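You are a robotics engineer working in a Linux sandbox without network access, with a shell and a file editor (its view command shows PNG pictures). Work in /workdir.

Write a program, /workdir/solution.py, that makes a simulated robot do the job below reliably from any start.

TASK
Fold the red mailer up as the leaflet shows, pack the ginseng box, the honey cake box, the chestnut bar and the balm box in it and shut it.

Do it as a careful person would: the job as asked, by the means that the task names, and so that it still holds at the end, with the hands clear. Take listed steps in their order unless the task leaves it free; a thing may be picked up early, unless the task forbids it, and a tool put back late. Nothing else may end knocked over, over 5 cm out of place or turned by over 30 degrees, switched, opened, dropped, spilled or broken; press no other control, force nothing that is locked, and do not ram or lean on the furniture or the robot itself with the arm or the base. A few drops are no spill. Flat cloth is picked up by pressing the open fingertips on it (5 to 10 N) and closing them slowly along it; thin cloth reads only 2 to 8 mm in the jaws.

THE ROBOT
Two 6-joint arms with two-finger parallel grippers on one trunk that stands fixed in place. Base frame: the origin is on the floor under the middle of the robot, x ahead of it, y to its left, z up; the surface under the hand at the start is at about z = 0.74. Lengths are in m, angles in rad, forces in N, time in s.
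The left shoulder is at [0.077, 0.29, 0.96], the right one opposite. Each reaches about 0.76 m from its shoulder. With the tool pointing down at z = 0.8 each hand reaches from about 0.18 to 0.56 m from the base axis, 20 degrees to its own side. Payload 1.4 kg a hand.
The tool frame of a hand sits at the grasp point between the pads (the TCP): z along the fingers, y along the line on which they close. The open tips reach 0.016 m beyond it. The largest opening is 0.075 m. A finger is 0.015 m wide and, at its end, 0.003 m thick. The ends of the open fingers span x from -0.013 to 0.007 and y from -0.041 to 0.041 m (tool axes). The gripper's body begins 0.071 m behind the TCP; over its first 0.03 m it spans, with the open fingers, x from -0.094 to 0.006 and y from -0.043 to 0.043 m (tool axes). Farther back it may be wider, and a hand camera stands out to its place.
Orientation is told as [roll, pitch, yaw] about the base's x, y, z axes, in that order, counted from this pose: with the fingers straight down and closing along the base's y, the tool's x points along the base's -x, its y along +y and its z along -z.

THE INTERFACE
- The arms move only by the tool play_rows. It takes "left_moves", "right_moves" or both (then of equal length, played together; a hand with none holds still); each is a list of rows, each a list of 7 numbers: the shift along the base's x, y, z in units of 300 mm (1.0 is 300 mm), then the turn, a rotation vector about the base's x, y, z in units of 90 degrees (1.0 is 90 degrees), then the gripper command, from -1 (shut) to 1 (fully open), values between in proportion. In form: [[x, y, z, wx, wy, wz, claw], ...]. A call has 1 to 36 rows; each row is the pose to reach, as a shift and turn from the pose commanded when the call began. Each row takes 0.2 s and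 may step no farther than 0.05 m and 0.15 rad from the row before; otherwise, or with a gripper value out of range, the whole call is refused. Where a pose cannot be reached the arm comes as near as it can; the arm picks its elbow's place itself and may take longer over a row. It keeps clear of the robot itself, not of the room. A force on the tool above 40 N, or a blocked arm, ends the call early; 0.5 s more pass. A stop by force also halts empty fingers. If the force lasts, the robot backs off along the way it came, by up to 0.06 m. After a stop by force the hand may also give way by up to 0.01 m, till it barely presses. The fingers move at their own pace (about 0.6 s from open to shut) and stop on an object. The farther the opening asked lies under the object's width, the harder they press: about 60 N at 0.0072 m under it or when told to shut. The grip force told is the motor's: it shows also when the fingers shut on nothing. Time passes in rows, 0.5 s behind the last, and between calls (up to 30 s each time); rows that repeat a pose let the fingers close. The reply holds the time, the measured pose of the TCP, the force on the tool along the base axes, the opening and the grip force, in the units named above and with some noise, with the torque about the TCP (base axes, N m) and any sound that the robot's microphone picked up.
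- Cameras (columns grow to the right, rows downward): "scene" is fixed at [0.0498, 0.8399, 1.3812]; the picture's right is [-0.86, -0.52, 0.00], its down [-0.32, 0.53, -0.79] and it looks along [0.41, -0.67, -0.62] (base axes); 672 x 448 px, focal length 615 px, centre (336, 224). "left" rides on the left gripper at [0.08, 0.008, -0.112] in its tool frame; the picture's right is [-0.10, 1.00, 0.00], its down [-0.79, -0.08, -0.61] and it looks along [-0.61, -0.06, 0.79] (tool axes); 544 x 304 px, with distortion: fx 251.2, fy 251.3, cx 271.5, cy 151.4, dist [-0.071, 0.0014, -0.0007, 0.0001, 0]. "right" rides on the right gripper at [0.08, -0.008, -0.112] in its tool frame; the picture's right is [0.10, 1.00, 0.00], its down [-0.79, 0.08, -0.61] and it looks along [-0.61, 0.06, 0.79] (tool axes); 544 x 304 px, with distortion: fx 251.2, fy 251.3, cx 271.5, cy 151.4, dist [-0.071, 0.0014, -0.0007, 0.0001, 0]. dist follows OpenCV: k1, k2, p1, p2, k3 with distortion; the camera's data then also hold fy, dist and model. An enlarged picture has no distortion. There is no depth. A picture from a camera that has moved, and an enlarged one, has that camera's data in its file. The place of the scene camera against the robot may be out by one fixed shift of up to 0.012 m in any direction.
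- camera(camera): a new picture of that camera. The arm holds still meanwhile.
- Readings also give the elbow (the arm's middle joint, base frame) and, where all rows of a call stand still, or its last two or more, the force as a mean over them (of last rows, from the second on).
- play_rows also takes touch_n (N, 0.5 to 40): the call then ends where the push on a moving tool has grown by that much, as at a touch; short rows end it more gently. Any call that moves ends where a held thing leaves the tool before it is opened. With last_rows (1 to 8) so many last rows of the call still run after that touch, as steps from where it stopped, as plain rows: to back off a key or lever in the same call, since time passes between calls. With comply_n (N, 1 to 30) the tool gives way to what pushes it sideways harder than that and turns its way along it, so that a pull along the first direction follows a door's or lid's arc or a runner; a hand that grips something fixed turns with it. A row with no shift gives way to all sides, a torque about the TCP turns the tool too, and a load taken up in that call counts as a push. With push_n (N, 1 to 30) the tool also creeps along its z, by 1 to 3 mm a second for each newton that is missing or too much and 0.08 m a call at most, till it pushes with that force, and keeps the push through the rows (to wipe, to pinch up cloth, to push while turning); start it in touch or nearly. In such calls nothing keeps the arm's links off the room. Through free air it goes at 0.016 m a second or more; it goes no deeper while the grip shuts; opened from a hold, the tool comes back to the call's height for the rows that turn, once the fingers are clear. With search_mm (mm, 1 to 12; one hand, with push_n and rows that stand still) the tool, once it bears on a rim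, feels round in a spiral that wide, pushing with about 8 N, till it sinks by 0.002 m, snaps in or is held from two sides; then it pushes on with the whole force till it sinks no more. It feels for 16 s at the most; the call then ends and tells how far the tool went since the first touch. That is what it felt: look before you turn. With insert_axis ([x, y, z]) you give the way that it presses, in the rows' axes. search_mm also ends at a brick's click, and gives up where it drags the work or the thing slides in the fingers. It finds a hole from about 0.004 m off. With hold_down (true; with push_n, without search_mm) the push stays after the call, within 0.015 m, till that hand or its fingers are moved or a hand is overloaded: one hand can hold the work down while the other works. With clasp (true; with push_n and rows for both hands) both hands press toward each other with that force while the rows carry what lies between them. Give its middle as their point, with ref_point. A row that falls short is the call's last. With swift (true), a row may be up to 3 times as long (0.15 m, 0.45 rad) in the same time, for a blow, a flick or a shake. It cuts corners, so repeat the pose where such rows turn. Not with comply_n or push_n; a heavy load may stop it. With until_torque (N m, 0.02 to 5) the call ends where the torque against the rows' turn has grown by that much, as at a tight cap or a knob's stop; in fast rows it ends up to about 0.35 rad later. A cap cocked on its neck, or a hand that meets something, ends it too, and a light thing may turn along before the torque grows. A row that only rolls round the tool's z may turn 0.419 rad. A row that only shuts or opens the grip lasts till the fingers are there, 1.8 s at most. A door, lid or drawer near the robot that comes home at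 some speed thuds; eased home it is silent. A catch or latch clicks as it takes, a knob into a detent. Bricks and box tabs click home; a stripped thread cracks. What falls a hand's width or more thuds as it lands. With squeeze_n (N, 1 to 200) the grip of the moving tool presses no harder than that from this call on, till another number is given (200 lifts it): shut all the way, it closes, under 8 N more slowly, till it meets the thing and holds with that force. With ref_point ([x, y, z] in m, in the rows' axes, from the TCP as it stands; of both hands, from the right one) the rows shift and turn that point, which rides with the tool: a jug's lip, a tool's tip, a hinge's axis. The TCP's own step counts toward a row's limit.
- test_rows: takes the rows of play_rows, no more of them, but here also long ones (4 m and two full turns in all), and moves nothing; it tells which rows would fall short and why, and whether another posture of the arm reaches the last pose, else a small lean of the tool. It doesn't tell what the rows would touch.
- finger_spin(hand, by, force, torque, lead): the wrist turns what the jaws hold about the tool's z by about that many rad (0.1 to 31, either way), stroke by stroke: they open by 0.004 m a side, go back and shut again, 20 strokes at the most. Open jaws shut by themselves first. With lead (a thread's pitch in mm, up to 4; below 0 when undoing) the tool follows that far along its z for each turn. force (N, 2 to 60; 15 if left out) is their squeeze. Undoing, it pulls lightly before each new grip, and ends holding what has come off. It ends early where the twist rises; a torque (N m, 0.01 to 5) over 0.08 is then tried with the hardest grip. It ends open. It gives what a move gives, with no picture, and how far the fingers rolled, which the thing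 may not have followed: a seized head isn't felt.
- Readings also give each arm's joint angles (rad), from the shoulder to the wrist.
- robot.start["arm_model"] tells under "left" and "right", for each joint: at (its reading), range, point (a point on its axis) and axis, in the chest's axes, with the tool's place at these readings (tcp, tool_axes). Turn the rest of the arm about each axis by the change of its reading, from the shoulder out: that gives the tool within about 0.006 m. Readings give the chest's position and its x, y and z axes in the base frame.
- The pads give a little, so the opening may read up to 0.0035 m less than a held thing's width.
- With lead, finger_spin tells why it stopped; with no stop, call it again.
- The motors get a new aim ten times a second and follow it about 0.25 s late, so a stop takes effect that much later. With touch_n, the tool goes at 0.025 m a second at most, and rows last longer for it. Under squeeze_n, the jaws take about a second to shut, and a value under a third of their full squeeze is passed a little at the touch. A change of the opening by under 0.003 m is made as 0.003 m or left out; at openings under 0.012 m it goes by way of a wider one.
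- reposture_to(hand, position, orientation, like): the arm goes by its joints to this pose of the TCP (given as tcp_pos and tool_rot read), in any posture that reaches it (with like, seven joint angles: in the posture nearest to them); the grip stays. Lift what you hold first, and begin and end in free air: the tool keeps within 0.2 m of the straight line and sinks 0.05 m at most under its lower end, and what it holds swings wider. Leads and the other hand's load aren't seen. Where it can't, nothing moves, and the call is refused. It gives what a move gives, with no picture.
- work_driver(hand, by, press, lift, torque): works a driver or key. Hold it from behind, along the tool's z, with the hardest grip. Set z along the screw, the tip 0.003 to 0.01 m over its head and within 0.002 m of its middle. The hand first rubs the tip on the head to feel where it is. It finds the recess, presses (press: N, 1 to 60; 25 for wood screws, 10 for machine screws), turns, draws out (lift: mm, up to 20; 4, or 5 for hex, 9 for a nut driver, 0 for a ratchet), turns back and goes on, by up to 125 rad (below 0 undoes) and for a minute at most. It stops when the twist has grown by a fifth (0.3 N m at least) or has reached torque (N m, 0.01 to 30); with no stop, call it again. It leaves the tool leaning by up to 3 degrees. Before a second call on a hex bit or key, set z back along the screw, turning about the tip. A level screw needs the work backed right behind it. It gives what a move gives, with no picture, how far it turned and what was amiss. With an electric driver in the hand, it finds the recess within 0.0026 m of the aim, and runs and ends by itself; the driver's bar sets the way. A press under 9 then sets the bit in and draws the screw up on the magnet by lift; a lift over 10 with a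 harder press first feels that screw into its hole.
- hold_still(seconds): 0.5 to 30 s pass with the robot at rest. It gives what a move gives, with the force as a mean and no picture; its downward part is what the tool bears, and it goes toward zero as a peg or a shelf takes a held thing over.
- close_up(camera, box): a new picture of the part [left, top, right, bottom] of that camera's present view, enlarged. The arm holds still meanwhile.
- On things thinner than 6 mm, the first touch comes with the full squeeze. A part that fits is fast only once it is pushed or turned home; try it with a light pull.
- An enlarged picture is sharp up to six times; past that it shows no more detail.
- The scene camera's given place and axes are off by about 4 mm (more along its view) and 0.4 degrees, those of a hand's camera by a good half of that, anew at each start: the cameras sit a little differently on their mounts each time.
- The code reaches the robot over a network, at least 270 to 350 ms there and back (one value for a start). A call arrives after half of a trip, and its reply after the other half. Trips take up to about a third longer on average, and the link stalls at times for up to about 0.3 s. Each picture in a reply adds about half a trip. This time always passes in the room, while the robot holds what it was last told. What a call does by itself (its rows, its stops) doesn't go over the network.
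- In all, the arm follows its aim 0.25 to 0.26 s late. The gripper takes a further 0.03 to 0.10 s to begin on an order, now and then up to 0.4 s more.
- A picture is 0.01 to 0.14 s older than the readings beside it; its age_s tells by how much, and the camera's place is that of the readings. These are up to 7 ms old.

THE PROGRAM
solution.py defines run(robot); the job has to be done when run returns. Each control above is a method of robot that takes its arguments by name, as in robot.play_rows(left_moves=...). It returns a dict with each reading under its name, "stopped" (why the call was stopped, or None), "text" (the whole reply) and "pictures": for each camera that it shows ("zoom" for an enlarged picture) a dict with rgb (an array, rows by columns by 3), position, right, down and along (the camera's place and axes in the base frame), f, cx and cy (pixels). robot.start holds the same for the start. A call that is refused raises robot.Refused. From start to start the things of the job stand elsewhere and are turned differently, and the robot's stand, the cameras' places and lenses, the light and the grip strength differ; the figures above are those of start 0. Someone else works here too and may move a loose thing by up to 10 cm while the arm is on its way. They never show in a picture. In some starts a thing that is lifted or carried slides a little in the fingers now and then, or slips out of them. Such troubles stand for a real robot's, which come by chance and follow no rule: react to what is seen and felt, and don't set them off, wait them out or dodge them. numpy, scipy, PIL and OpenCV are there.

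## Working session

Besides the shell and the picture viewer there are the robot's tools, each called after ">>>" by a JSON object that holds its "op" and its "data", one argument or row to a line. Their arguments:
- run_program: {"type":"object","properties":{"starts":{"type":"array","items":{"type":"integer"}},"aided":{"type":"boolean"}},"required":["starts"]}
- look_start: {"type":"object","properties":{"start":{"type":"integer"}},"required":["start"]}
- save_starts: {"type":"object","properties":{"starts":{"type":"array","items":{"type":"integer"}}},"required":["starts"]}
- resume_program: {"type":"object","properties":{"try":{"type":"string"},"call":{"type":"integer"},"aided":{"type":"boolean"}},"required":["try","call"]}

Start 0 reads:
t: 0.0
left_tcp_pos: [0.3094, 0.1259, 0.9769]
left_tool_rot: [-0.005, 0.0, -0.002]
left_ft_force: [0.3, 0.7, 0.0]
left_torque: [-0.03, -0.02, 0.01]
left_opening: 0.075
left_finger_force: 0.1
left_joint angles: [0.534, 0.262, 0.0, 1.541, 1.335, 1.567, 0.532]
left_elbow: [0.136, 0.2551, 1.2151]
right_tcp_pos: [0.342, -0.1972, 0.9527]
right_tool_rot: [0.005, 0.0, 0.003]
right_ft_force: [-0.8, -0.2, 0.6]
right_torque: [0.01, 0.04, 0.01]
right_opening: 0.075
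right_finger_force: 0.1
right_joint angles: [0.304, 0.269, 0.0, 1.628, 1.244, 1.566, 0.3]
right_elbow: [0.146, -0.2729, 1.2151]
chest position: [-0.0003, 0.0002, 0.96]
chest axes: [[1.0, 0.0, 0.0], [0.0, 1.0, 0.0], [0.0, 0.0, 1.0]]
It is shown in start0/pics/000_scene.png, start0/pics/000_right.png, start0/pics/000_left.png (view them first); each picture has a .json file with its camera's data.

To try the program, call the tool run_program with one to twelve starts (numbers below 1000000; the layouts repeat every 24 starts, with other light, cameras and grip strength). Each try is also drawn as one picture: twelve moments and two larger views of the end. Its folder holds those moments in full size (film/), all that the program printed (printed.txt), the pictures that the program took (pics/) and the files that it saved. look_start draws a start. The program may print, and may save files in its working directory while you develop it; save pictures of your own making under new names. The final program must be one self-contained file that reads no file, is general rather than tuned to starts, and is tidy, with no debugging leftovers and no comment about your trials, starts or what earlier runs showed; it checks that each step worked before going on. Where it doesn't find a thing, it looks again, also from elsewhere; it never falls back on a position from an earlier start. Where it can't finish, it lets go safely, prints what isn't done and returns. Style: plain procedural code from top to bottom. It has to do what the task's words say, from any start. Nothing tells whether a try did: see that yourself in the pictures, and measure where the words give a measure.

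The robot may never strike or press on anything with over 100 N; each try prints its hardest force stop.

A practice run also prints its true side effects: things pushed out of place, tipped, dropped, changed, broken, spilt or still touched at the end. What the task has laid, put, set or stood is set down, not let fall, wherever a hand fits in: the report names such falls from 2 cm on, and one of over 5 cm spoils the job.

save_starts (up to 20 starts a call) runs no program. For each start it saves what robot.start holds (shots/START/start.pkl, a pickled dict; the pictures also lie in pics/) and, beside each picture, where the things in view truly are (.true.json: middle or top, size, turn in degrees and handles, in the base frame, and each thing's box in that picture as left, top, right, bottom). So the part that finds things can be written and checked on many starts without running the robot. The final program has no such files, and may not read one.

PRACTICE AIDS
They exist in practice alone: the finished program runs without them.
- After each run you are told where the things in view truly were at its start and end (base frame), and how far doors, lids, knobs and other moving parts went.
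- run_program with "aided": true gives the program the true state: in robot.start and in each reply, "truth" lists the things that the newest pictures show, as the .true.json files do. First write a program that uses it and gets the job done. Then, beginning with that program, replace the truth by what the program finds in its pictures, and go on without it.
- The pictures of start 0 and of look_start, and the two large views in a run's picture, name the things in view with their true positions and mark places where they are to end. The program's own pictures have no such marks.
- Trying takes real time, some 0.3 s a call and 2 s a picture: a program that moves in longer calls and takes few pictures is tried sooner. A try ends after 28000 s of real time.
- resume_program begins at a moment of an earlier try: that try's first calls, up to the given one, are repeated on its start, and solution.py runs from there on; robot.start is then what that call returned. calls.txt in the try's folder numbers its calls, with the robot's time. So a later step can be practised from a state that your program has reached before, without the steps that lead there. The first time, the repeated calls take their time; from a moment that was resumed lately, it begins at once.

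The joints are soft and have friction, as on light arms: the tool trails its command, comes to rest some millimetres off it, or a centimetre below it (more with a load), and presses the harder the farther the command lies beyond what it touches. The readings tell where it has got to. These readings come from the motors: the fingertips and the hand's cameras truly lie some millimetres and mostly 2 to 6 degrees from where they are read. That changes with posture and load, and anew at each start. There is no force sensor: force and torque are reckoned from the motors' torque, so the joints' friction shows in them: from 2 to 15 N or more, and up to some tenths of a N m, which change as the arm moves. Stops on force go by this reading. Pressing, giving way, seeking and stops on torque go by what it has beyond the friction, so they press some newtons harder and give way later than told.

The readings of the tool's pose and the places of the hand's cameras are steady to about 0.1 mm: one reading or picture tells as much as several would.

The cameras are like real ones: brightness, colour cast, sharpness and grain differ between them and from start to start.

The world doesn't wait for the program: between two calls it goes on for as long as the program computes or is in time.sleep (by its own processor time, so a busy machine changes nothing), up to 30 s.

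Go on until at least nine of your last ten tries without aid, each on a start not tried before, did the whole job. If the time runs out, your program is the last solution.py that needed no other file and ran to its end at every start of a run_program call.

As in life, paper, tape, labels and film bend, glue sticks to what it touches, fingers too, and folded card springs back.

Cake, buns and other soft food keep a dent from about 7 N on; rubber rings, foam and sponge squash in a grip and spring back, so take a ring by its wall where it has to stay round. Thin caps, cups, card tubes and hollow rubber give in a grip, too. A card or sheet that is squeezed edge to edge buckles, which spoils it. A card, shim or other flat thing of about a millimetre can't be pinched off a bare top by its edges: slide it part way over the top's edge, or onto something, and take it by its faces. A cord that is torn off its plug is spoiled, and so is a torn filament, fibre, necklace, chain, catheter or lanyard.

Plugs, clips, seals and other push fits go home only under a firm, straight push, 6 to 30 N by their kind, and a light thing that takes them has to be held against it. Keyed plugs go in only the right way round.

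```bash
cd /workdir; ls -laR . | head -50; cat start0/pics/*.json
```

```text
.:
total 16
drwxr-xr-x  4 agent agent 4096 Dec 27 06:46 .
drwxr-xr-x 22 root  root  4096 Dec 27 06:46 ..
drwxr-xr-x  2 agent agent 4096 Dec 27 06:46 pics
drwxr-xr-x  3 agent agent 4096 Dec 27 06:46 start0

./pics:
total 8
drwxr-xr-x 2 agent agent 4096 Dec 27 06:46 .
drwxr-xr-x 4 agent agent 4096 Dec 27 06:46 ..

./start0:
total 12
drwxr-xr-x 3 agent agent 4096 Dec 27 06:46 .
drwxr-xr-x 4 agent agent 4096 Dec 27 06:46 ..
drwxr-xr-x 2 agent agent 4096 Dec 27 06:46 pics

./start0/pics:
total 1000
drwxr-xr-x 2 agent agent   4096 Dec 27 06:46 .
drwxr-xr-x 3 agent agent   4096 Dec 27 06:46 ..
-rw-r--r-- 1 agent agent    277 Jan  1  1970 000_left.json
-rw-r--r-- 1 agent agent 269759 Jan  1  1970 000_left.png
-rw-r--r-- 1 agent agent    276 Jan  1  1970 000_right.json
-rw-r--r-- 1 agent agent 277533 Jan  1  1970 000_right.png
-rw-r--r-- 1 agent agent    198 Jan  1  1970 000_scene.json
-rw-r--r-- 1 agent agent 453683 Jan  1  1970 000_scene.png
{"position": [0.2297, 0.1344, 1.0886], "right": [0.0991, 0.995, -0.0031], "down": [0.7868, -0.0764, 0.6126], "along": [0.6093, -0.0632, -0.7905], "f": 251.2, "cx": 271.5, "cy": 151.4, "fy": 251.3, "dist": [-0.071, 0.0014, -0.0007, 0.0001, 0], "model": "radial", "age_s": 0.038}{"position": [0.2633, -0.2055, 1.0652], "right": [-0.1006, 0.995, 0.0067], "down": [0.7869, 0.0755, 0.6124], "along": [0.6088, 0.0668, -0.7905], "f": 251.2, "cx": 271.5, "cy": 151.4, "fy": 251.3, "dist": [-0.071, 0.0014, -0.0007, 0.0001, 0], "model": "radial", "age_s": 0.026}{"position": [0.0498, 0.8399, 1.3812], "right": [-0.8555, -0.5178, 0.0], "down": [-0.3195, 0.5279, -0.7869], "along": [0.4075, -0.6732, -0.617], "f": 615.4, "cx": 336.0, "cy": 224.0, "age_s": 0.103}
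```

View /workdir/start0/pics/000_scene.png

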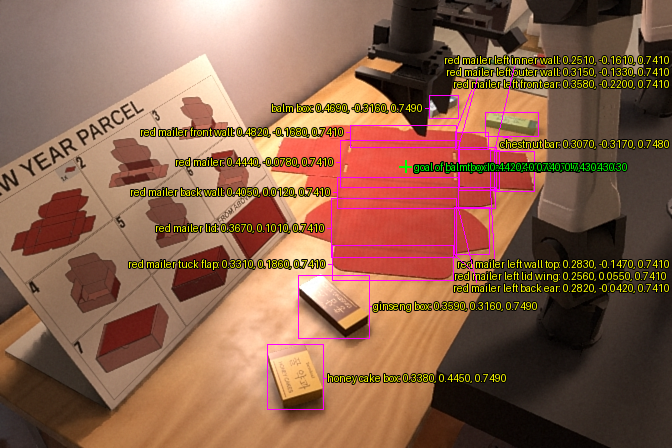

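View /workdir/start0/pics/000_right.png

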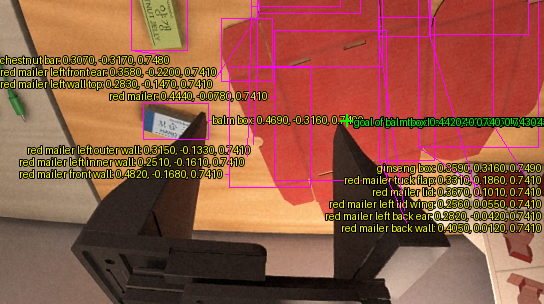

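View /workdir/start0/pics/000_left.png

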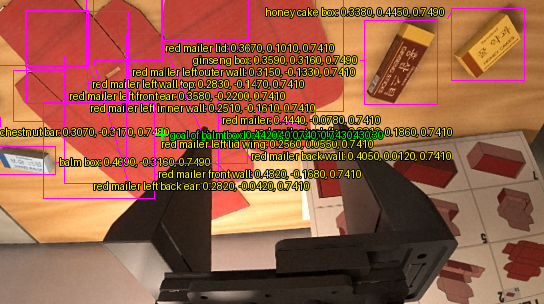

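>>> {"op": "save_starts", "data": {
  "starts": [0,1,2,3,4,5,6,7,8,9,10,11,12,13,14,15,16,17,18,19]
}}

```text
shots/0: start.pkl, pics/000_scene.true.json, pics/000_right.true.json, pics/000_left.true.json
shots/1: start.pkl, pics/000_scene.true.json, pics/000_right.true.json, pics/000_left.true.json
shots/2: start.pkl, pics/000_scene.true.json, pics/000_right.true.json, pics/000_left.true.json
shots/3: start.pkl, pics/000_scene.true.json, pics/000_right.true.json, pics/000_left.true.json
shots/4: start.pkl, pics/000_scene.true.json, pics/000_right.true.json, pics/000_left.true.json
shots/5: start.pkl, pics/000_scene.true.json, pics/000_right.true.json, pics/000_left.true.json
shots/6: start.pkl, pics/000_scene.true.json, pics/000_right.true.json, pics/000_left.true.json
shots/7: start.pkl, pics/000_scene.true.json, pics/000_right.true.json, pics/000_left.true.json
shots/8: start.pkl, pics/000_scene.true.json, pics/000_right.true.json, pics/000_left.true.json
shots/9: start.pkl, pics/000_scene.true.json, pics/000_right.true.json, pics/000_left.true.json
shots/10: start.pkl, pics/000_scene.true.json, pics/000_right.true.json, pics/000_left.true.json
shots/11: start.pkl, pics/000_scene.true.json, pics/000_right.true.json, pics/000_left.true.json
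shots/12: start.pkl, pics/000_scene.true.json, pics/000_right.true.json, pics/000_left.true.json
shots/13: start.pkl, pics/000_scene.true.json, pics/000_right.true.json, pics/000_left.true.json
shots/14: start.pkl, pics/000_scene.true.json, pics/000_right.true.json, pics/000_left.true.json
shots/15: start.pkl, pics/000_scene.true.json, pics/000_right.true.json, pics/000_left.true.json
shots/16: start.pkl, pics/000_scene.true.json, pics/000_right.true.json, pics/000_left.true.json
shots/17: start.pkl, pics/000_scene.true.json, pics/000_right.true.json, pics/000_left.true.json
shots/18: start.pkl, pics/000_scene.true.json, pics/000_right.true.json, pics/000_left.true.json
shots/19: start.pkl, pics/000_scene.true.json, pics/000_right.true.json, pics/000_left.true.json
```

```bash
cd /workdir; nproc; free -g; python3 -c "import sys,numpy,scipy,cv2,PIL; print(sys.version,numpy.__version__,scipy.__version__,cv2.__version__,PIL.__version__)"; pip list 2>/dev/null | head -80
```

```text
2
               total        used        free      shared  buff/cache   available
Mem:               3           0           3           0           0           3
Swap:              0           0           0
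3.13.15 (main, Aug  5 2026, 12:25:43) [GCC 15.3.0] 2.3.5 1.16.1 4.12.0 12.3.0
```

```bash
cd /workdir; ls -R shots/0; cat shots/0/pics/000_scene.true.json; echo; python3 -c "
import pickle
d=pickle.load(open('shots/0/start.pkl','rb'))
for k,v in d.items():
    if k=='pictures':
        for kk,vv in v.items(): print(kk,{a:(b if a!='rgb' else b.shape) for a,b in vv.items()})
    else: print(k,repr(v))
"
```

```text
shots/0:
pics
start.pkl

shots/0/pics:
000_left.json
000_left.png
000_left.true.json
000_right.json
000_right.png
000_right.true.json
000_scene.json
000_scene.png
000_scene.true.json
{"time_s": 0.0, "things": [{"name": "red mailer", "centre": [0.444, -0.078, 0.741], "size": [0.216, 0.133, 0.003], "yaw": 23.0, "tilt": 0, "foot_top_z": [0.74, 0.743], "box": [340, 140, 459, 187]}, {"name": "ginseng box", "centre": [0.359, 0.316, 0.749], "size": [0.105, 0.042, 0.018], "yaw": -20.0, "tilt": 0, "foot_top_z": [0.74, 0.758], "box": [298, 275, 369, 338]}, {"name": "red mailer inside", "top": [0.442, -0.074, 0.743], "size": [0.172, 0.106], "yaw": 23.0}, {"name": "honey cake box", "centre": [0.338, 0.445, 0.749], "size": [0.075, 0.05, 0.018], "yaw": 140.0, "tilt": 0, "foot_top_z": [0.74, 0.758], "box": [267, 344, 323, 409]}, {"name": "chestnut bar", "centre": [0.307, -0.317, 0.748], "size": [0.1, 0.034, 0.017], "yaw": 8.0, "tilt": 0, "foot_top_z": [0.74, 0.757], "box": [485, 112, 538, 136]}, {"name": "balm box", "centre": [0.469, -0.316, 0.749], "size": [0.085, 0.036, 0.018], "yaw": 74.0, "tilt": 0, "foot_top_z": [0.74, 0.758], "box": [429, 95, 458, 118]}, {"name": "red mailer left front ear", "centre": [0.358, -0.22, 0.741], "handles": [[0.334, -0.226, 0.741]], "moves": "turns", "axis": [-0.39, 0.92, 0.0], "pivot": [0.386, -0.21, 0.741], "now": -0.0, "shut_open": [90.0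, 0.0], "box": [455, 132, 488, 149]}, {"name": "red mailer left outer wall", "centre": [0.315, -0.133, 0.741], "moves": "turns", "axis": [-0.39, 0.92, 0.0], "pivot": [0.344, -0.121, 0.741], "now": 0.0, "shut_open": [90.0, 0.0], "box": [458, 147, 496, 190]}, {"name": "red mailer left wall top", "centre": [0.283, -0.147, 0.741], "moves": "turns", "axis": [-0.39, 0.92, 0.0], "pivot": [0.286, -0.146, 0.741], "now": 0.0, "shut_open": [90.0, 0.0], "box": [490, 150, 499, 189]}, {"name": "red mailer left inner wall", "centre": [0.251, -0.161, 0.741], "handles": [[0.23, -0.17, 0.741]], "moves": "turns", "axis": [-0.39, 0.92, 0.0], "pivot": [0.28, -0.148, 0.741], "now": 0.0, "shut_open": [90.0, 0.0], "box": [494, 151, 534, 191]}, {"name": "red mailer tuck flap", "centre": [0.331, 0.186, 0.741], "handles": [[0.323, 0.204, 0.741]], "moves": "turns", "axis": [0.92, 0.39, 0.0], "pivot": [0.342, 0.16, 0.741], "now": -0.0, "shut_open": [90.0, 0.0], "box": [332, 245, 453, 280]}, {"name": "red mailer lid", "centre": [0.367, 0.101, 0.741], "moves": "turns", "axis": [0.92, 0.39, 0.0], "pivot": [0.393, 0.041, 0.741], "now": 0.0, "shut_open": [90.0, 0.0], "box": [331, 198, 456, 257]}, {"name": "red mailer left lid wing", "centre": [0.256, 0.055, 0.741], "handles": [[0.229, 0.059, 0.741]], "moves": "turns", "axis": [-0.39, 0.92, 0.0], "pivot": [0.279, 0.061, 0.741], "now": 0.0, "shut_open": [90.0, 0.0], "box": [454, 207, 489, 254]}, {"name": "red mailer front wall", "centre": [0.482, -0.168, 0.741], "moves": "turns", "axis": [-0.92, -0.39, 0.0], "pivot": [0.47, -0.139, 0.741], "now": 0.0, "shut_open": [90.0, 0.0], "box": [350, 125, 456, 147]}, {"name": "red mailer left back ear", "centre": [0.282, -0.042, 0.741], "handles": [[0.261, -0.056, 0.741]], "moves": "turns", "axis": [-0.39, 0.92, 0.0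], "pivot": [0.308, -0.029, 0.741], "now": 0.0, "shut_open": [90.0, 0.0], "box": [458, 187, 495, 208]}, {"name": "red mailer back wall", "centre": [0.405, 0.012, 0.741], "moves": "turns", "axis": [0.92, 0.39, 0.0], "pivot": [0.417, -0.017, 0.741], "now": -0.0, "shut_open": [90.0, 0.0], "box": [337, 177, 458, 208]}]}
stopped None
text 't: 0.0\nleft_tcp_pos: [0.3094, 0.1259, 0.9769]\nleft_tool_rot: [-0.005, 0.0, -0.002]\nleft_ft_force: [0.3, 0.7, 0.0]\nleft_torque: [-0.03, -0.02, 0.01]\nleft_opening: 0.075\nleft_finger_force: 0.1\nleft_joint angles: [0.534, 0.262, 0.0, 1.541, 1.335, 1.567, 0.532]\nleft_elbow: [0.136, 0.2551, 1.2151]\nright_tcp_pos: [0.342, -0.1972, 0.9527]\nright_tool_rot: [0.005, 0.0, 0.003]\nright_ft_force: [-0.8, -0.2, 0.6]\nright_torque: [0.01, 0.04, 0.01]\nright_opening: 0.075\nright_finger_force: 0.1\nright_joint angles: [0.304, 0.269, 0.0, 1.628, 1.244, 1.566, 0.3]\nright_elbow: [0.146, -0.2729, 1.2151]\nchest position: [-0.0003, 0.0002, 0.96]\nchest axes: [[1.0, 0.0, 0.0], [0.0, 1.0, 0.0], [0.0, 0.0, 1.0]]'
t 0.0
left_tcp_pos [0.3094, 0.1259, 0.9769]
left_tool_rot [-0.005, 0.0, -0.002]
left_ft_force [0.3, 0.7, 0.0]
left_torque [-0.03, -0.02, 0.01]
left_opening 0.075
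left_finger_force 0.1
left_joint angles [0.534, 0.262, 0.0, 1.541, 1.335, 1.567, 0.532]
left_elbow [0.136, 0.2551, 1.2151]
right_tcp_pos [0.342, -0.1972, 0.9527]
right_tool_rot [0.005, 0.0, 0.003]
right_ft_force [-0.8, -0.2, 0.6]
right_torque [0.01, 0.04, 0.01]
right_opening 0.075
right_finger_force 0.1
right_joint angles [0.304, 0.269, 0.0, 1.628, 1.244, 1.566, 0.3]
right_elbow [0.146, -0.2729, 1.2151]
chest position [-0.0003, 0.0002, 0.96]
chest axes [[1.0, 0.0, 0.0], [0.0, 1.0, 0.0], [0.0, 0.0, 1.0]]
scene {'position': array([0.0498, 0.8399, 1.3812]), 'right': array([-0.8555, -0.5178,  0.    ]), 'down': array([-0.3195,  0.5279, -0.7869]), 'along': array([ 0.4075, -0.6732, -0.617 ]), 'f': 615.4, 'cx': 336.0, 'cy': 224.0, 'age_s': 0.103, 'rgb': (448, 672, 3)}
right {'position': array([ 0.2633, -0.2055,  1.0652]), 'right': array([-0.1006,  0.995 ,  0.0067]), 'down': array([0.7869, 0.0755, 0.6124]), 'along': array([ 0.6088,  0.0668, -0.7905]), 'f': 251.2, 'cx': 271.5, 'cy': 151.4, 'fy': 251.3, 'dist': array([-0.071 ,  0.0014, -0.0007,  0.0001,  0.    ]), 'model': 'radial', 'age_s': 0.026, 'rgb': (304, 544, 3)}
left {'position': array([0.2297, 0.1344, 1.0886]), 'right': array([ 0.0991,  0.995 , -0.0031]), 'down': array([ 0.7868, -0.0764,  0.6126]), 'along': array([ 0.6093, -0.0632, -0.7905]), 'f': 251.2, 'cx': 271.5, 'cy': 151.4, 'fy': 251.3, 'dist': array([-0.071 ,  0.0014, -0.0007,  0.0001,  0.    ]), 'model': 'radial', 'age_s': 0.038, 'rgb': (304, 544, 3)}
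arm_model {'left': {'at': [0.53459, 0.26128, 0.0, 1.54165, 1.33605, 1.56713, 0.53285], 'range': [[-2.58309, 3.01942], [-1.53589, 2.05949], [0.0, 0.0], [0.03491, 3.05433], [-1.53589, 1.53589], [0.03491, 3.10669], [-2.05949, 2.05949]], 'point': [[0.06, 0.3, -0.0409], [0.0772, 0.2898, 0.0], [0.0772, 0.2898, 0.0], [0.1359, 0.255, 0.255], [0.3529, 0.1265, 0.2571], [0.3871, 0.1063, 0.1832], [0.3531, 0.1263, 0.1478]], 'axis': [[0.0, 0.0, -1.0], [0.5096, 0.8604, 0.0], [0.0, 0.0, 0.0], [0.5096, 0.8604, 0.0], [0.5096, 0.8604, 0.0], [0.8604, -0.5096, 0.0028], [-0.0005, 0.0045, 1.0]], 'slides': [False, False, False, False, False, False, False], 'tcp': [0.3092, 0.1258, 0.0168], 'tool_axes': [[-1.0, 0.0018, -0.0005], [0.0018, 1.0, -0.0045], [0.0005, -0.0045, -1.0]]}, 'right': {'at': [0.30369, 0.26826, 0.0, 1.62769, 1.24372, 1.56591, 0.30089], 'range': [[-2.58309, 3.01942], [-1.53589, 2.05949], [0.0, 0.0], [0.03491, 3.05433], [-1.53589, 1.53589], [0.03491, 3.10669], [-2.05949, 2.05949]], 'point': [[0.06, -0.3, -0.0409], [0.0791, -0.294, 0.0], [0.0791, -0.294, 0.0], [0.1459, -0.2731, 0.2546], [0.3857, -0.1979, 0.2331], [0.4235, -0.1861, 0.1592], [0.3858, -0.1977, 0.1238]], 'axis': [[0.0, 0.0, 1.0], [-0.299, 0.9543, 0.0], [0.0, 0.0, 0.0], [-0.299, 0.9543, 0.0], [-0.299, 0.9543, 0.0], [-0.9543, -0.299, -0.0019], [0.0004, 0.0052, -1.0]], 'slides': [False, False, False, False, False, False, False], 'tcp': [0.3419, -0.1972, -0.0072], 'tool_axes': [[-1.0, -0.0028, -0.0004], [-0.0028, 1.0, 0.0052], [0.0004, 0.0052, -1.0]]}}
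```

>>> {"op": "save_starts", "data": {
  "starts": [20,21,22,23]
}}

```text
shots/20: start.pkl, pics/000_scene.true.json, pics/000_right.true.json, pics/000_left.true.json
shots/21: start.pkl, pics/000_scene.true.json, pics/000_right.true.json, pics/000_left.true.json
shots/22: start.pkl, pics/000_scene.true.json, pics/000_right.true.json, pics/000_left.true.json
shots/23: start.pkl, pics/000_scene.true.json, pics/000_right.true.json, pics/000_left.true.json
```

```bash
cd /workdir; mkdir -p tmp; cat > tmp/mont.py <<'E'
import sys,numpy as np
from PIL import Image, ImageDraw
def mont(files,cols,out,scale=1,labels=None):
    ims=[Image.open(f).convert('RGB') for f in files]
    w=int(max(i.width for i in ims)*scale);h=int(max(i.height for i in ims)*scale)
    rows=(len(ims)+cols-1)//cols
    M=Image.new('RGB',(w*cols,h*rows))
    for k,i in enumerate(ims):
        i=i.resize((int(i.width*scale),int(i.height*scale)),Image.LANCZOS)
        ImageDraw.Draw(i).text((3,3),labels[k] if labels else files[k][-28:],fill=(0,255,0))
        M.paste(i,((k%cols)*w,(k//cols)*h))
    M.save(out)
if __name__=='__main__':
    mont(sys.argv[4:],int(sys.argv[2]),sys.argv[1],float(sys.argv[3]))
E
python3 tmp/mont.py tmp/m1.png 3 1 $(for i in 0 1 2 3 4 5 6 7 8; do echo shots/$i/pics/000_scene.png; done)
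python3 - <<'E'
import json,pickle
for s in range(24):
    th={}
    for c in ['scene','left','right']:
        for t in json.load(open(f'shots/{s}/pics/000_{c}.true.json'))['things']: th[t['name']]=t
    d=pickle.load(open(f'shots/{s}/start.pkl','rb'))
    print(s,'cam',d['scene']['position'],d['scene']['f'],'L',d['left_tcp_pos'],'R',d['right_tcp_pos'],d['chest position'])
    for n,t in th.items():
        if 'size' in t: print('    ',n,t.get('centre',t.get('top')),t['size'],t['yaw'])
E
```

```text
Traceback (most recent call last):
  File "<stdin>", line 7, in <module>
KeyError: 'scene'
```

View /workdir/tmp/m1.png

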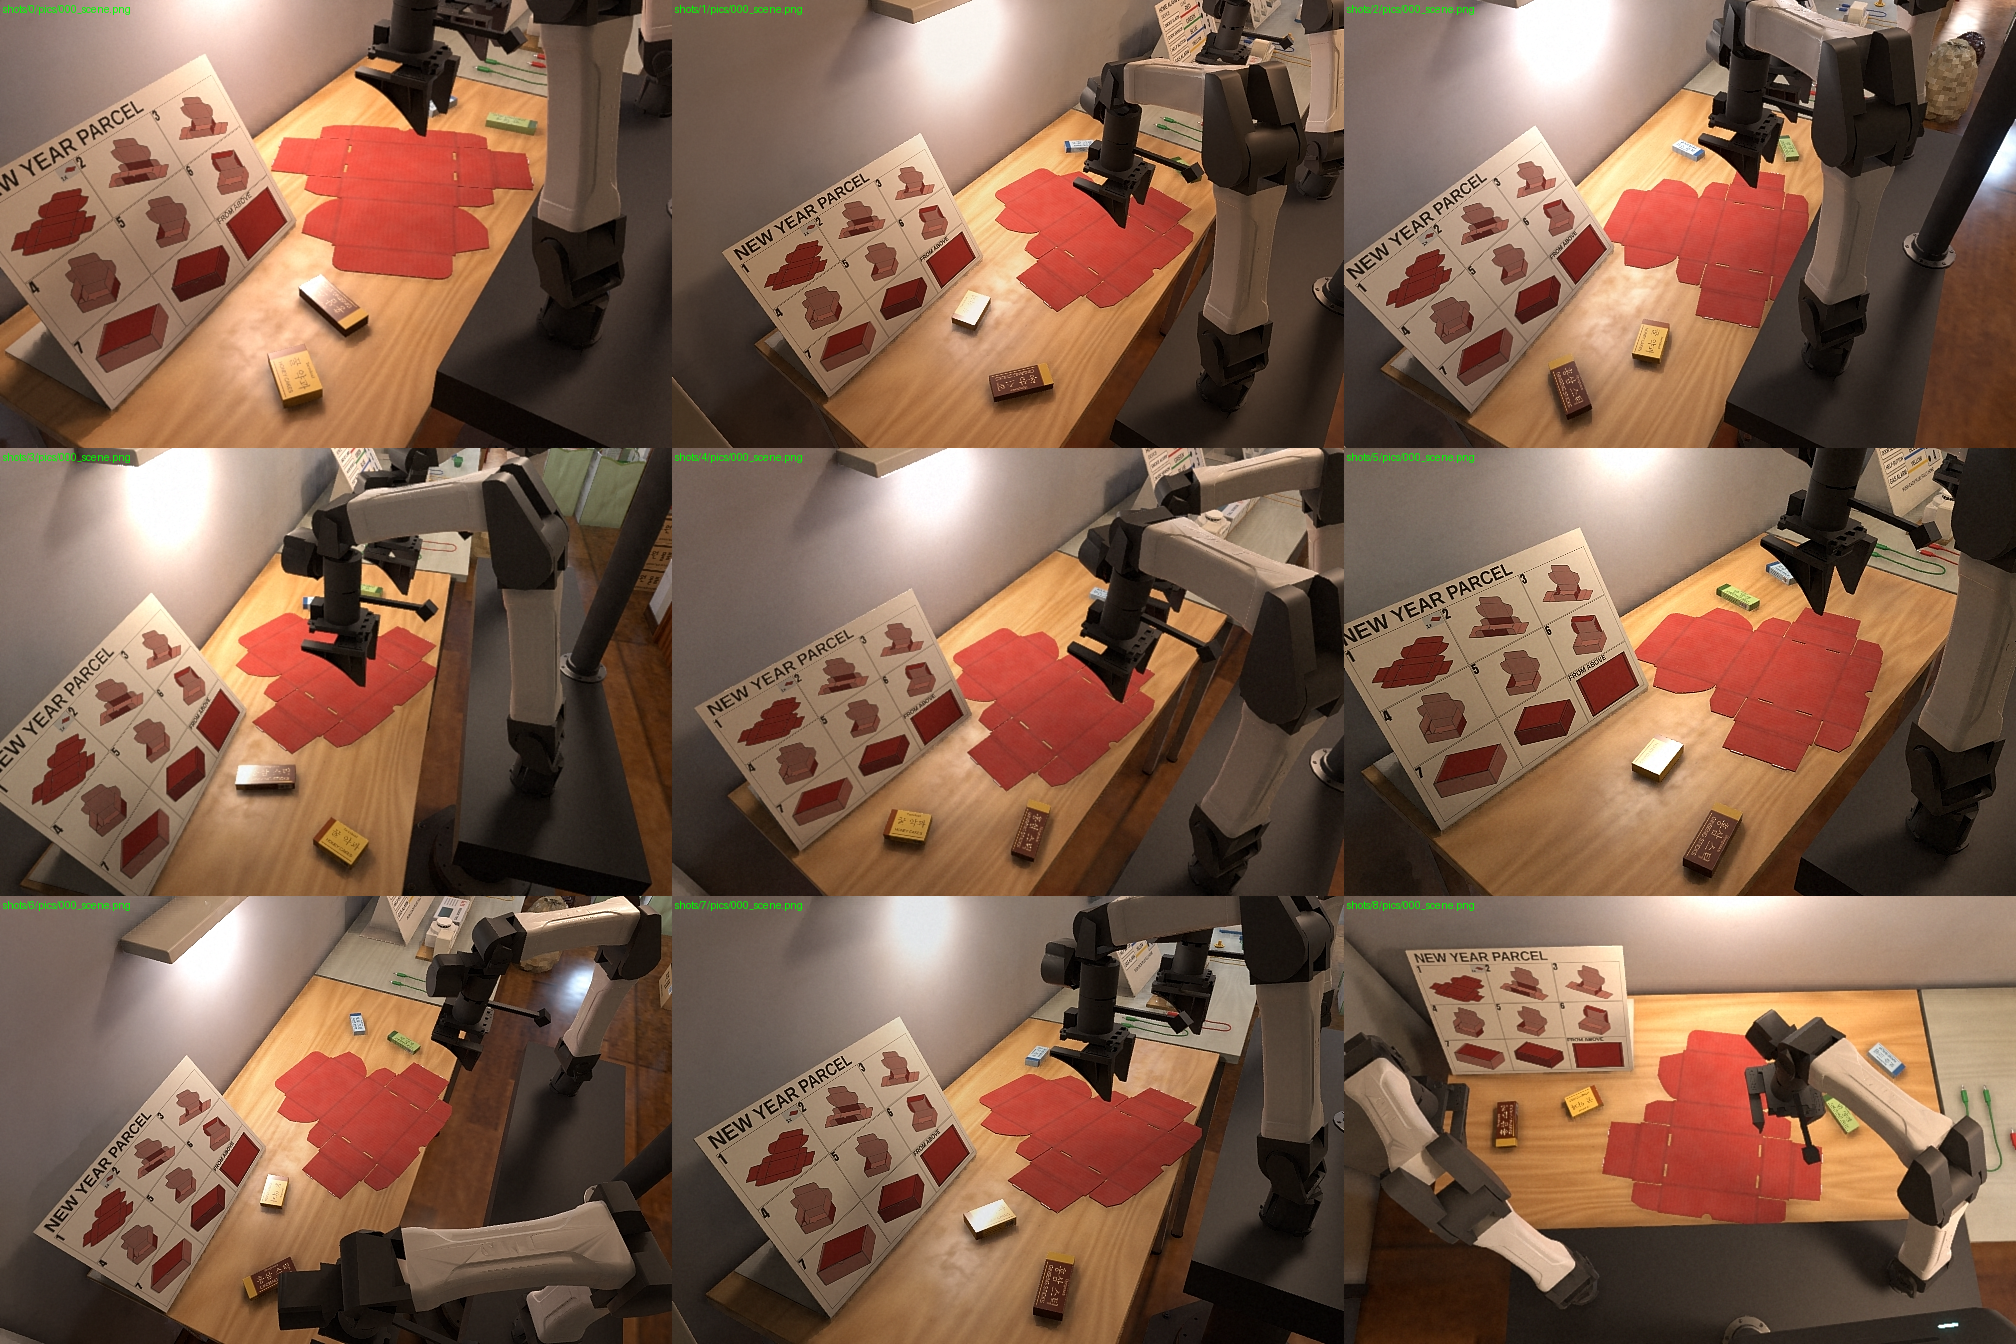

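```bash
cd /workdir; python3 - <<'E'
import json,pickle
for s in range(24):
    th={}
    for c in ['scene','left','right']:
        for t in json.load(open(f'shots/{s}/pics/000_{c}.true.json'))['things']: th[t['name']]=t
    d=pickle.load(open(f'shots/{s}/start.pkl','rb'))
    print(s,'cam',d['pictures']['scene']['position'],d['pictures']['scene']['f'],'L',d['left_tcp_pos'],'R',d['right_tcp_pos'],d['chest position'])
    print('   ',' | '.join(f"{n[:7]} {t.get('centre',t.get('top'))} {t['size']} {t['yaw']}" for n,t in sorted(th.items()) if 'size' in t and 'inside' not in n))
E
python3 tmp/mont.py tmp/m2.png 3 1 $(for i in 9 10 11 12 13 14 15 16 17; do echo shots/$i/pics/000_scene.png; done)
python3 tmp/mont.py tmp/m3.png 3 1 $(for i in 18 19 20 21 22 23; do echo shots/$i/pics/000_scene.png; done)
```

```text
0 cam [0.0498 0.8399 1.3812] 615.4 L [0.3094, 0.1259, 0.9769] R [0.342, -0.1972, 0.9527] [-0.0003, 0.0002, 0.96]
    balm bo [0.469, -0.316, 0.749] [0.085, 0.036, 0.018] 74.0 | chestnu [0.307, -0.317, 0.748] [0.1, 0.034, 0.017] 8.0 | ginseng [0.359, 0.316, 0.749] [0.105, 0.042, 0.018] -20.0 | honey c [0.338, 0.445, 0.749] [0.075, 0.05, 0.018] 140.0 | red mai [0.444, -0.078, 0.741] [0.216, 0.133, 0.003] 23.0
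1 cam [0.093  0.7794 1.5156] 487.1 L [0.3142, 0.1116, 0.9517] R [0.3327, -0.5173, 0.9517] [0.0001, 0.0, 0.9601]
    balm bo [0.644, -0.298, 0.749] [0.085, 0.036, 0.018] -138.0 | chestnu [0.357, -0.369, 0.748] [0.1, 0.034, 0.017] 150.0 | ginseng [0.338, 0.414, 0.749] [0.105, 0.042, 0.018] 51.0 | green p [0.503, -0.601, 0.746] [0.012, 0.012, 0.052] -90.0 | honey c [0.509, 0.345, 0.749] [0.075, 0.05, 0.018] -76.0 | red mai [0.386, -0.005, 0.741] [0.216, 0.133, 0.003] -101.0 | red plu [0.398, -0.641, 0.746] [0.012, 0.012, 0.052] -90.0
2 cam [0.0572 0.7551 1.5116] 494.4 L [0.2514, 0.1086, 1.0173] R [0.2529, -0.1018, 1.0223] [0.0001, 0.0001, 0.96]
    balm bo [0.556, -0.227, 0.749] [0.085, 0.036, 0.018] -12.0 | chestnu [0.325, -0.359, 0.748] [0.1, 0.034, 0.017] 124.0 | ginseng [0.423, 0.474, 0.749] [0.105, 0.042, 0.018] 144.0 | honey c [0.345, 0.336, 0.749] [0.075, 0.05, 0.018] 105.0 | red mai [0.298, -0.003, 0.741] [0.216, 0.133, 0.003] -77.0
3 cam [0.2353 0.8215 1.4596] 481.8 L [0.3401, 0.2037, 0.9515] R [0.3174, -0.1016, 0.953] [0.0001, -0.0001, 0.9602]
    balm bo [0.566, -0.268, 0.749] [0.085, 0.036, 0.018] -164.0 | chestnu [0.457, -0.37, 0.748] [0.1, 0.034, 0.017] -7.0 | ginseng [0.495, 0.322, 0.749] [0.105, 0.042, 0.018] -164.0 | honey c [0.333, 0.414, 0.749] [0.075, 0.05, 0.018] 158.0 | red mai [0.404, 0.015, 0.741] [0.216, 0.133, 0.003] -120.0
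4 cam [0.1228 0.7066 1.5513] 477.1 L [0.2868, 0.1714, 1.0082] R [0.3219, -0.0942, 0.9517] [-0.0002, -0.0001, 0.9599]
    balm bo [0.578, -0.348, 0.749] [0.085, 0.036, 0.018] 5.0 | chestnu [0.524, -0.254, 0.748] [0.1, 0.034, 0.017] -3.0 | ginseng [0.336, 0.356, 0.749] [0.105, 0.042, 0.018] 108.0 | honey c [0.514, 0.486, 0.749] [0.075, 0.05, 0.018] -152.0 | red mai [0.437, 0.072, 0.741] [0.216, 0.133, 0.003] -101.0
5 cam [0.025  0.8146 1.4133] 583.6 L [0.2904, 0.1662, 1.0247] R [0.2769, -0.4432, 0.9529] [0.0, -0.0, 0.9599]
    balm bo [0.618, -0.306, 0.749] [0.085, 0.036, 0.018] 162.0 | chestnu [0.638, -0.144, 0.748] [0.1, 0.034, 0.017] 173.0 | ginseng [0.296, 0.407, 0.749] [0.105, 0.042, 0.018] 102.0 | green p [0.503, -0.549, 0.746] [0.012, 0.012, 0.052] -90.0 | honey c [0.452, 0.342, 0.749] [0.075, 0.05, 0.018] 100.0 | red mai [0.389, 0.006, 0.741] [0.216, 0.133, 0.003] -77.0 | red plu [0.398, -0.641, 0.746] [0.012, 0.012, 0.052] -90.0
6 cam [0.3118 0.5568 1.6482] 430.7 L [0.285, 0.424, 0.9876] R [0.2904, -0.164, 1.011] [0.0001, -0.0001, 0.96]
    balm bo [0.649, -0.443, 0.749] [0.085, 0.036, 0.018] 120.0 | chestnu [0.49, -0.419, 0.748] [0.1, 0.034, 0.017] 160.0 | ginseng [0.532, 0.359, 0.749] [0.105, 0.042, 0.018] -130.0 | honey c [0.616, 0.18, 0.749] [0.075, 0.05, 0.018] 103.0 | red mai [0.454, -0.11, 0.741] [0.216, 0.133, 0.003] -108.0
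7 cam [0.1636 0.9374 1.3786] 521.8 L [0.3427, 0.1965, 0.9526] R [0.2644, -0.0658, 0.9771] [-0.0, 0.0, 0.9598]
    balm bo [0.652, -0.196, 0.749] [0.085, 0.036, 0.018] -88.0 | chestnu [0.478, -0.203, 0.748] [0.1, 0.034, 0.017] -138.0 | ginseng [0.333, 0.462, 0.749] [0.105, 0.042, 0.018] 101.0 | honey c [0.482, 0.386, 0.749] [0.075, 0.05, 0.018] -125.0 | red mai [0.368, 0.07, 0.741] [0.216, 0.133, 0.003] -109.0
8 cam [0.0664 0.1203 1.8536] 510.3 L [0.302, 0.5539, 0.9517] R [0.3271, -0.0738, 0.9519] [-0.0001, -0.0, 0.9599]
    balm bo [0.544, -0.379, 0.749] [0.085, 0.036, 0.018] 41.0 | chestnu [0.42, -0.255, 0.748] [0.1, 0.034, 0.017] -152.0 | ginseng [0.409, 0.498, 0.749] [0.105, 0.042, 0.018] 3.0 | honey c [0.459, 0.327, 0.749] [0.075, 0.05, 0.018] 115.0 | red mai [0.316, 0.038, 0.741] [0.216, 0.133, 0.003] -99.0
9 cam [0.1414 0.73   1.4236] 615.4 L [0.3562, 0.1719, 0.9517] R [0.2942, -0.1567, 0.9841] [0.0001, -0.0002, 0.9598]
    balm bo [0.519, -0.28, 0.749] [0.085, 0.036, 0.018] -86.0 | chestnu [0.397, -0.38, 0.748] [0.1, 0.034, 0.017] -159.0 | ginseng [0.297, 0.29, 0.749] [0.105, 0.042, 0.018] 129.0 | honey c [0.5, 0.316, 0.749] [0.075, 0.05, 0.018] 163.0 | red mai [0.415, -0.005, 0.741] [0.216, 0.133, 0.003] -101.0
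10 cam [-0.2332  0.8126  1.7591] 615.4 L [0.3216, 0.0859, 0.9521] R [0.2985, -0.2582, 1.0201] [0.0001, 0.0, 0.9599]
    balm bo [0.256, -0.371, 0.749] [0.085, 0.036, 0.018] 132.0 | chestnu [0.463, -0.451, 0.748] [0.1, 0.034, 0.017] -48.0 | ginseng [0.344, 0.227, 0.749] [0.105, 0.042, 0.018] 100.0 | honey c [0.451, 0.382, 0.749] [0.075, 0.05, 0.018] -119.0 | red mai [0.379, -0.14, 0.741] [0.216, 0.133, 0.003] -61.0
11 cam [0.0231 0.7853 1.453 ] 518.7 L [0.31, 0.2451, 0.9841] R [0.2665, -0.062, 0.9747] [0.0001, 0.0001, 0.9598]
    balm bo [0.413, -0.261, 0.749] [0.085, 0.036, 0.018] 11.0 | chestnu [0.302, -0.294, 0.748] [0.1, 0.034, 0.017] 62.0 | ginseng [0.255, 0.469, 0.749] [0.105, 0.042, 0.018] -37.0 | honey c [0.356, 0.359, 0.749] [0.075, 0.05, 0.018] 47.0 | red mai [0.357, 0.045, 0.741] [0.216, 0.133, 0.003] -99.0
12 cam [0.161 0.728 1.584] 506.7 L [0.2729, 0.0259, 0.953] R [0.3324, -0.2123, 0.9528] [0.0001, 0.0, 0.9599]
    balm bo [0.479, -0.441, 0.749] [0.085, 0.036, 0.018] -108.0 | chestnu [0.364, -0.455, 0.748] [0.1, 0.034, 0.017] 127.0 | ginseng [0.244, 0.278, 0.749] [0.105, 0.042, 0.018] 104.0 | honey c [0.438, 0.292, 0.749] [0.075, 0.05, 0.018] -36.0 | red mai [0.324, -0.07, 0.741] [0.216, 0.133, 0.003] -90.0
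13 cam [-0.0045  0.7677  1.3742] 615.4 L [0.315, 0.1095, 0.992] R [0.3019, -0.1417, 1.0241] [0.0, -0.0, 0.9599]
    balm bo [0.484, -0.366, 0.749] [0.085, 0.036, 0.018] -136.0 | chestnu [0.397, -0.418, 0.748] [0.1, 0.034, 0.017] -82.0 | ginseng [0.357, 0.38, 0.749] [0.105, 0.042, 0.018] 17.0 | honey c [0.482, 0.359, 0.749] [0.075, 0.05, 0.018] -44.0 | red mai [0.409, -0.024, 0.741] [0.216, 0.133, 0.003] -96.0
14 cam [0.2608 0.8689 1.3875] 503.9 L [0.316, 0.1085, 0.9517] R [0.3142, -0.1146, 0.9519] [0.0002, -0.0, 0.96]
    balm bo [0.591, -0.282, 0.749] [0.085, 0.036, 0.018] -93.0 | chestnu [0.419, -0.356, 0.748] [0.1, 0.034, 0.017] -17.0 | ginseng [0.35, 0.323, 0.749] [0.105, 0.042, 0.018] 115.0 | honey c [0.474, 0.348, 0.749] [0.075, 0.05, 0.018] -3.0 | red mai [0.371, -0.005, 0.741] [0.216, 0.133, 0.003] -87.0
15 cam [-0.033  -0.8242  1.1745] 615.4 L [0.3542, 0.4841, 0.9499] R [0.3277, -0.2206, 0.9787] [-0.0, 0.0002, 0.9601]
    balm bo [0.53, -0.423, 0.749] [0.085, 0.036, 0.018] -53.0 | chestnu [0.373, -0.432, 0.748] [0.1, 0.034, 0.017] -118.0 | ginseng [0.488, 0.276, 0.749] [0.105, 0.042, 0.018] 34.0 | honey c [0.358, 0.439, 0.749] [0.075, 0.05, 0.018] 168.0 | mailer  [0.666, 0.339, 0.873] [0.42, 0.193, 0.265] -88.0 | red mai [0.431, -0.093, 0.741] [0.216, 0.133, 0.003] -108.0
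16 cam [-0.0626  0.9456  1.6852] 615.4 L [0.3179, 0.1005, 0.9518] R [0.2306, -0.4984, 0.9975] [0.0, -0.0001, 0.96]
    balm bo [0.618, -0.332, 0.749] [0.085, 0.036, 0.018] -4.0 | chestnu [0.352, -0.452, 0.748] [0.1, 0.034, 0.017] 134.0 | ginseng [0.523, 0.196, 0.749] [0.105, 0.042, 0.018] 108.0 | honey c [0.329, 0.297, 0.749] [0.075, 0.05, 0.018] -70.0 | red mai [0.4, -0.083, 0.741] [0.216, 0.133, 0.003] -106.0
17 cam [0.1202 1.0764 1.7549] 615.4 L [0.3097, 0.2465, 0.9847] R [0.322, -0.0909, 0.9519] [0.0, 0.0001, 0.9598]
    balm bo [0.629, -0.208, 0.749] [0.085, 0.036, 0.018] -19.0 | chestnu [0.434, -0.227, 0.748] [0.1, 0.034, 0.017] 101.0 | ginseng [0.366, 0.396, 0.749] [0.105, 0.042, 0.018] 25.0 | honey c [0.534, 0.432, 0.749] [0.075, 0.05, 0.018] -94.0 | red mai [0.433, 0.107, 0.741] [0.216, 0.133, 0.003] -122.0
18 cam [ 0.0995 -0.0364  1.8155] 500.4 L [0.2986, 0.3968, 0.949] R [0.2802, -0.2789, 0.9513] [0.0001, -0.0002, 0.9598]
    balm bo [0.381, -0.444, 0.749] [0.085, 0.036, 0.018] 13.0 | chestnu [0.555, -0.375, 0.748] [0.1, 0.034, 0.017] -54.0 | ginseng [0.324, 0.3, 0.749] [0.105, 0.042, 0.018] 167.0 | honey c [0.441, 0.139, 0.749] [0.075, 0.05, 0.018] 179.0 | red mai [0.317, -0.143, 0.741] [0.216, 0.133, 0.003] -85.0
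19 cam [-0.0758  0.9574  1.712 ] 615.4 L [0.3529, 0.1788, 0.9517] R [0.3085, -0.128, 0.9519] [0.0, 0.0, 0.9601]
    balm bo [0.575, -0.296, 0.749] [0.085, 0.036, 0.018] 93.0 | chestnu [0.383, -0.37, 0.748] [0.1, 0.034, 0.017] -20.0 | ginseng [0.438, 0.355, 0.749] [0.105, 0.042, 0.018] 163.0 | honey c [0.377, 0.483, 0.749] [0.075, 0.05, 0.018] 61.0 | red mai [0.399, 0.034, 0.741] [0.216, 0.133, 0.003] -106.0
20 cam [-0.0447  0.8319  1.442 ] 503.5 L [0.3489, 0.1833, 0.9521] R [0.3214, -0.0914, 0.9519] [0.0001, -0.0001, 0.9601]
    balm bo [0.276, -0.256, 0.749] [0.085, 0.036, 0.018] -83.0 | chestnu [0.498, -0.319, 0.748] [0.1, 0.034, 0.017] 132.0 | ginseng [0.347, 0.351, 0.749] [0.105, 0.042, 0.018] 80.0 | honey c [0.468, 0.516, 0.749] [0.075, 0.05, 0.018] -122.0 | red mai [0.408, 0.043, 0.741] [0.216, 0.133, 0.003] -106.0
21 cam [0.2489 0.6674 1.507 ] 459.8 L [0.2743, -0.0002, 0.9525] R [0.3395, -0.3661, 0.9526] [-0.0001, -0.0, 0.96]
    balm bo [0.609, -0.532, 0.749] [0.085, 0.036, 0.018] -45.0 | chestnu [0.3, -0.512, 0.748] [0.1, 0.034, 0.017] -127.0 | ginseng [0.427, 0.235, 0.749] [0.105, 0.042, 0.018] 92.0 | honey c [0.43, 0.117, 0.749] [0.075, 0.05, 0.018] 77.0 | red mai [0.476, -0.199, 0.741] [0.216, 0.133, 0.003] -114.0
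22 cam [-0.1662  0.7989  1.6983] 615.4 L [0.2724, -0.0164, 0.9531] R [0.2672, -0.2903, 1.0247] [0.0, -0.0001, 0.9601]
    balm bo [0.465, -0.553, 0.749] [0.085, 0.036, 0.018] -112.0 | chestnu [0.255, -0.498, 0.748] [0.1, 0.034, 0.017] -170.0 | ginseng [0.293, 0.123, 0.749] [0.105, 0.042, 0.018] 70.0 | honey c [0.411, 0.07, 0.749] [0.075, 0.05, 0.018] 15.0 | red mai [0.392, -0.242, 0.741] [0.216, 0.133, 0.003] -74.0
23 cam [0.1228 0.7716 1.4329] 498.6 L [0.2725, 0.0271, 0.9526] R [0.3747, -0.3219, 0.9527] [-0.0, -0.0, 0.9598]
    balm bo [0.574, -0.396, 0.749] [0.085, 0.036, 0.018] -15.0 | chestnu [0.264, -0.462, 0.748] [0.1, 0.034, 0.017] 177.0 | ginseng [0.355, 0.356, 0.749] [0.105, 0.042, 0.018] 90.0 | honey c [0.354, 0.199, 0.749] [0.075, 0.05, 0.018] -59.0 | red mai [0.379, -0.133, 0.741] [0.216, 0.133, 0.003] -90.0
```

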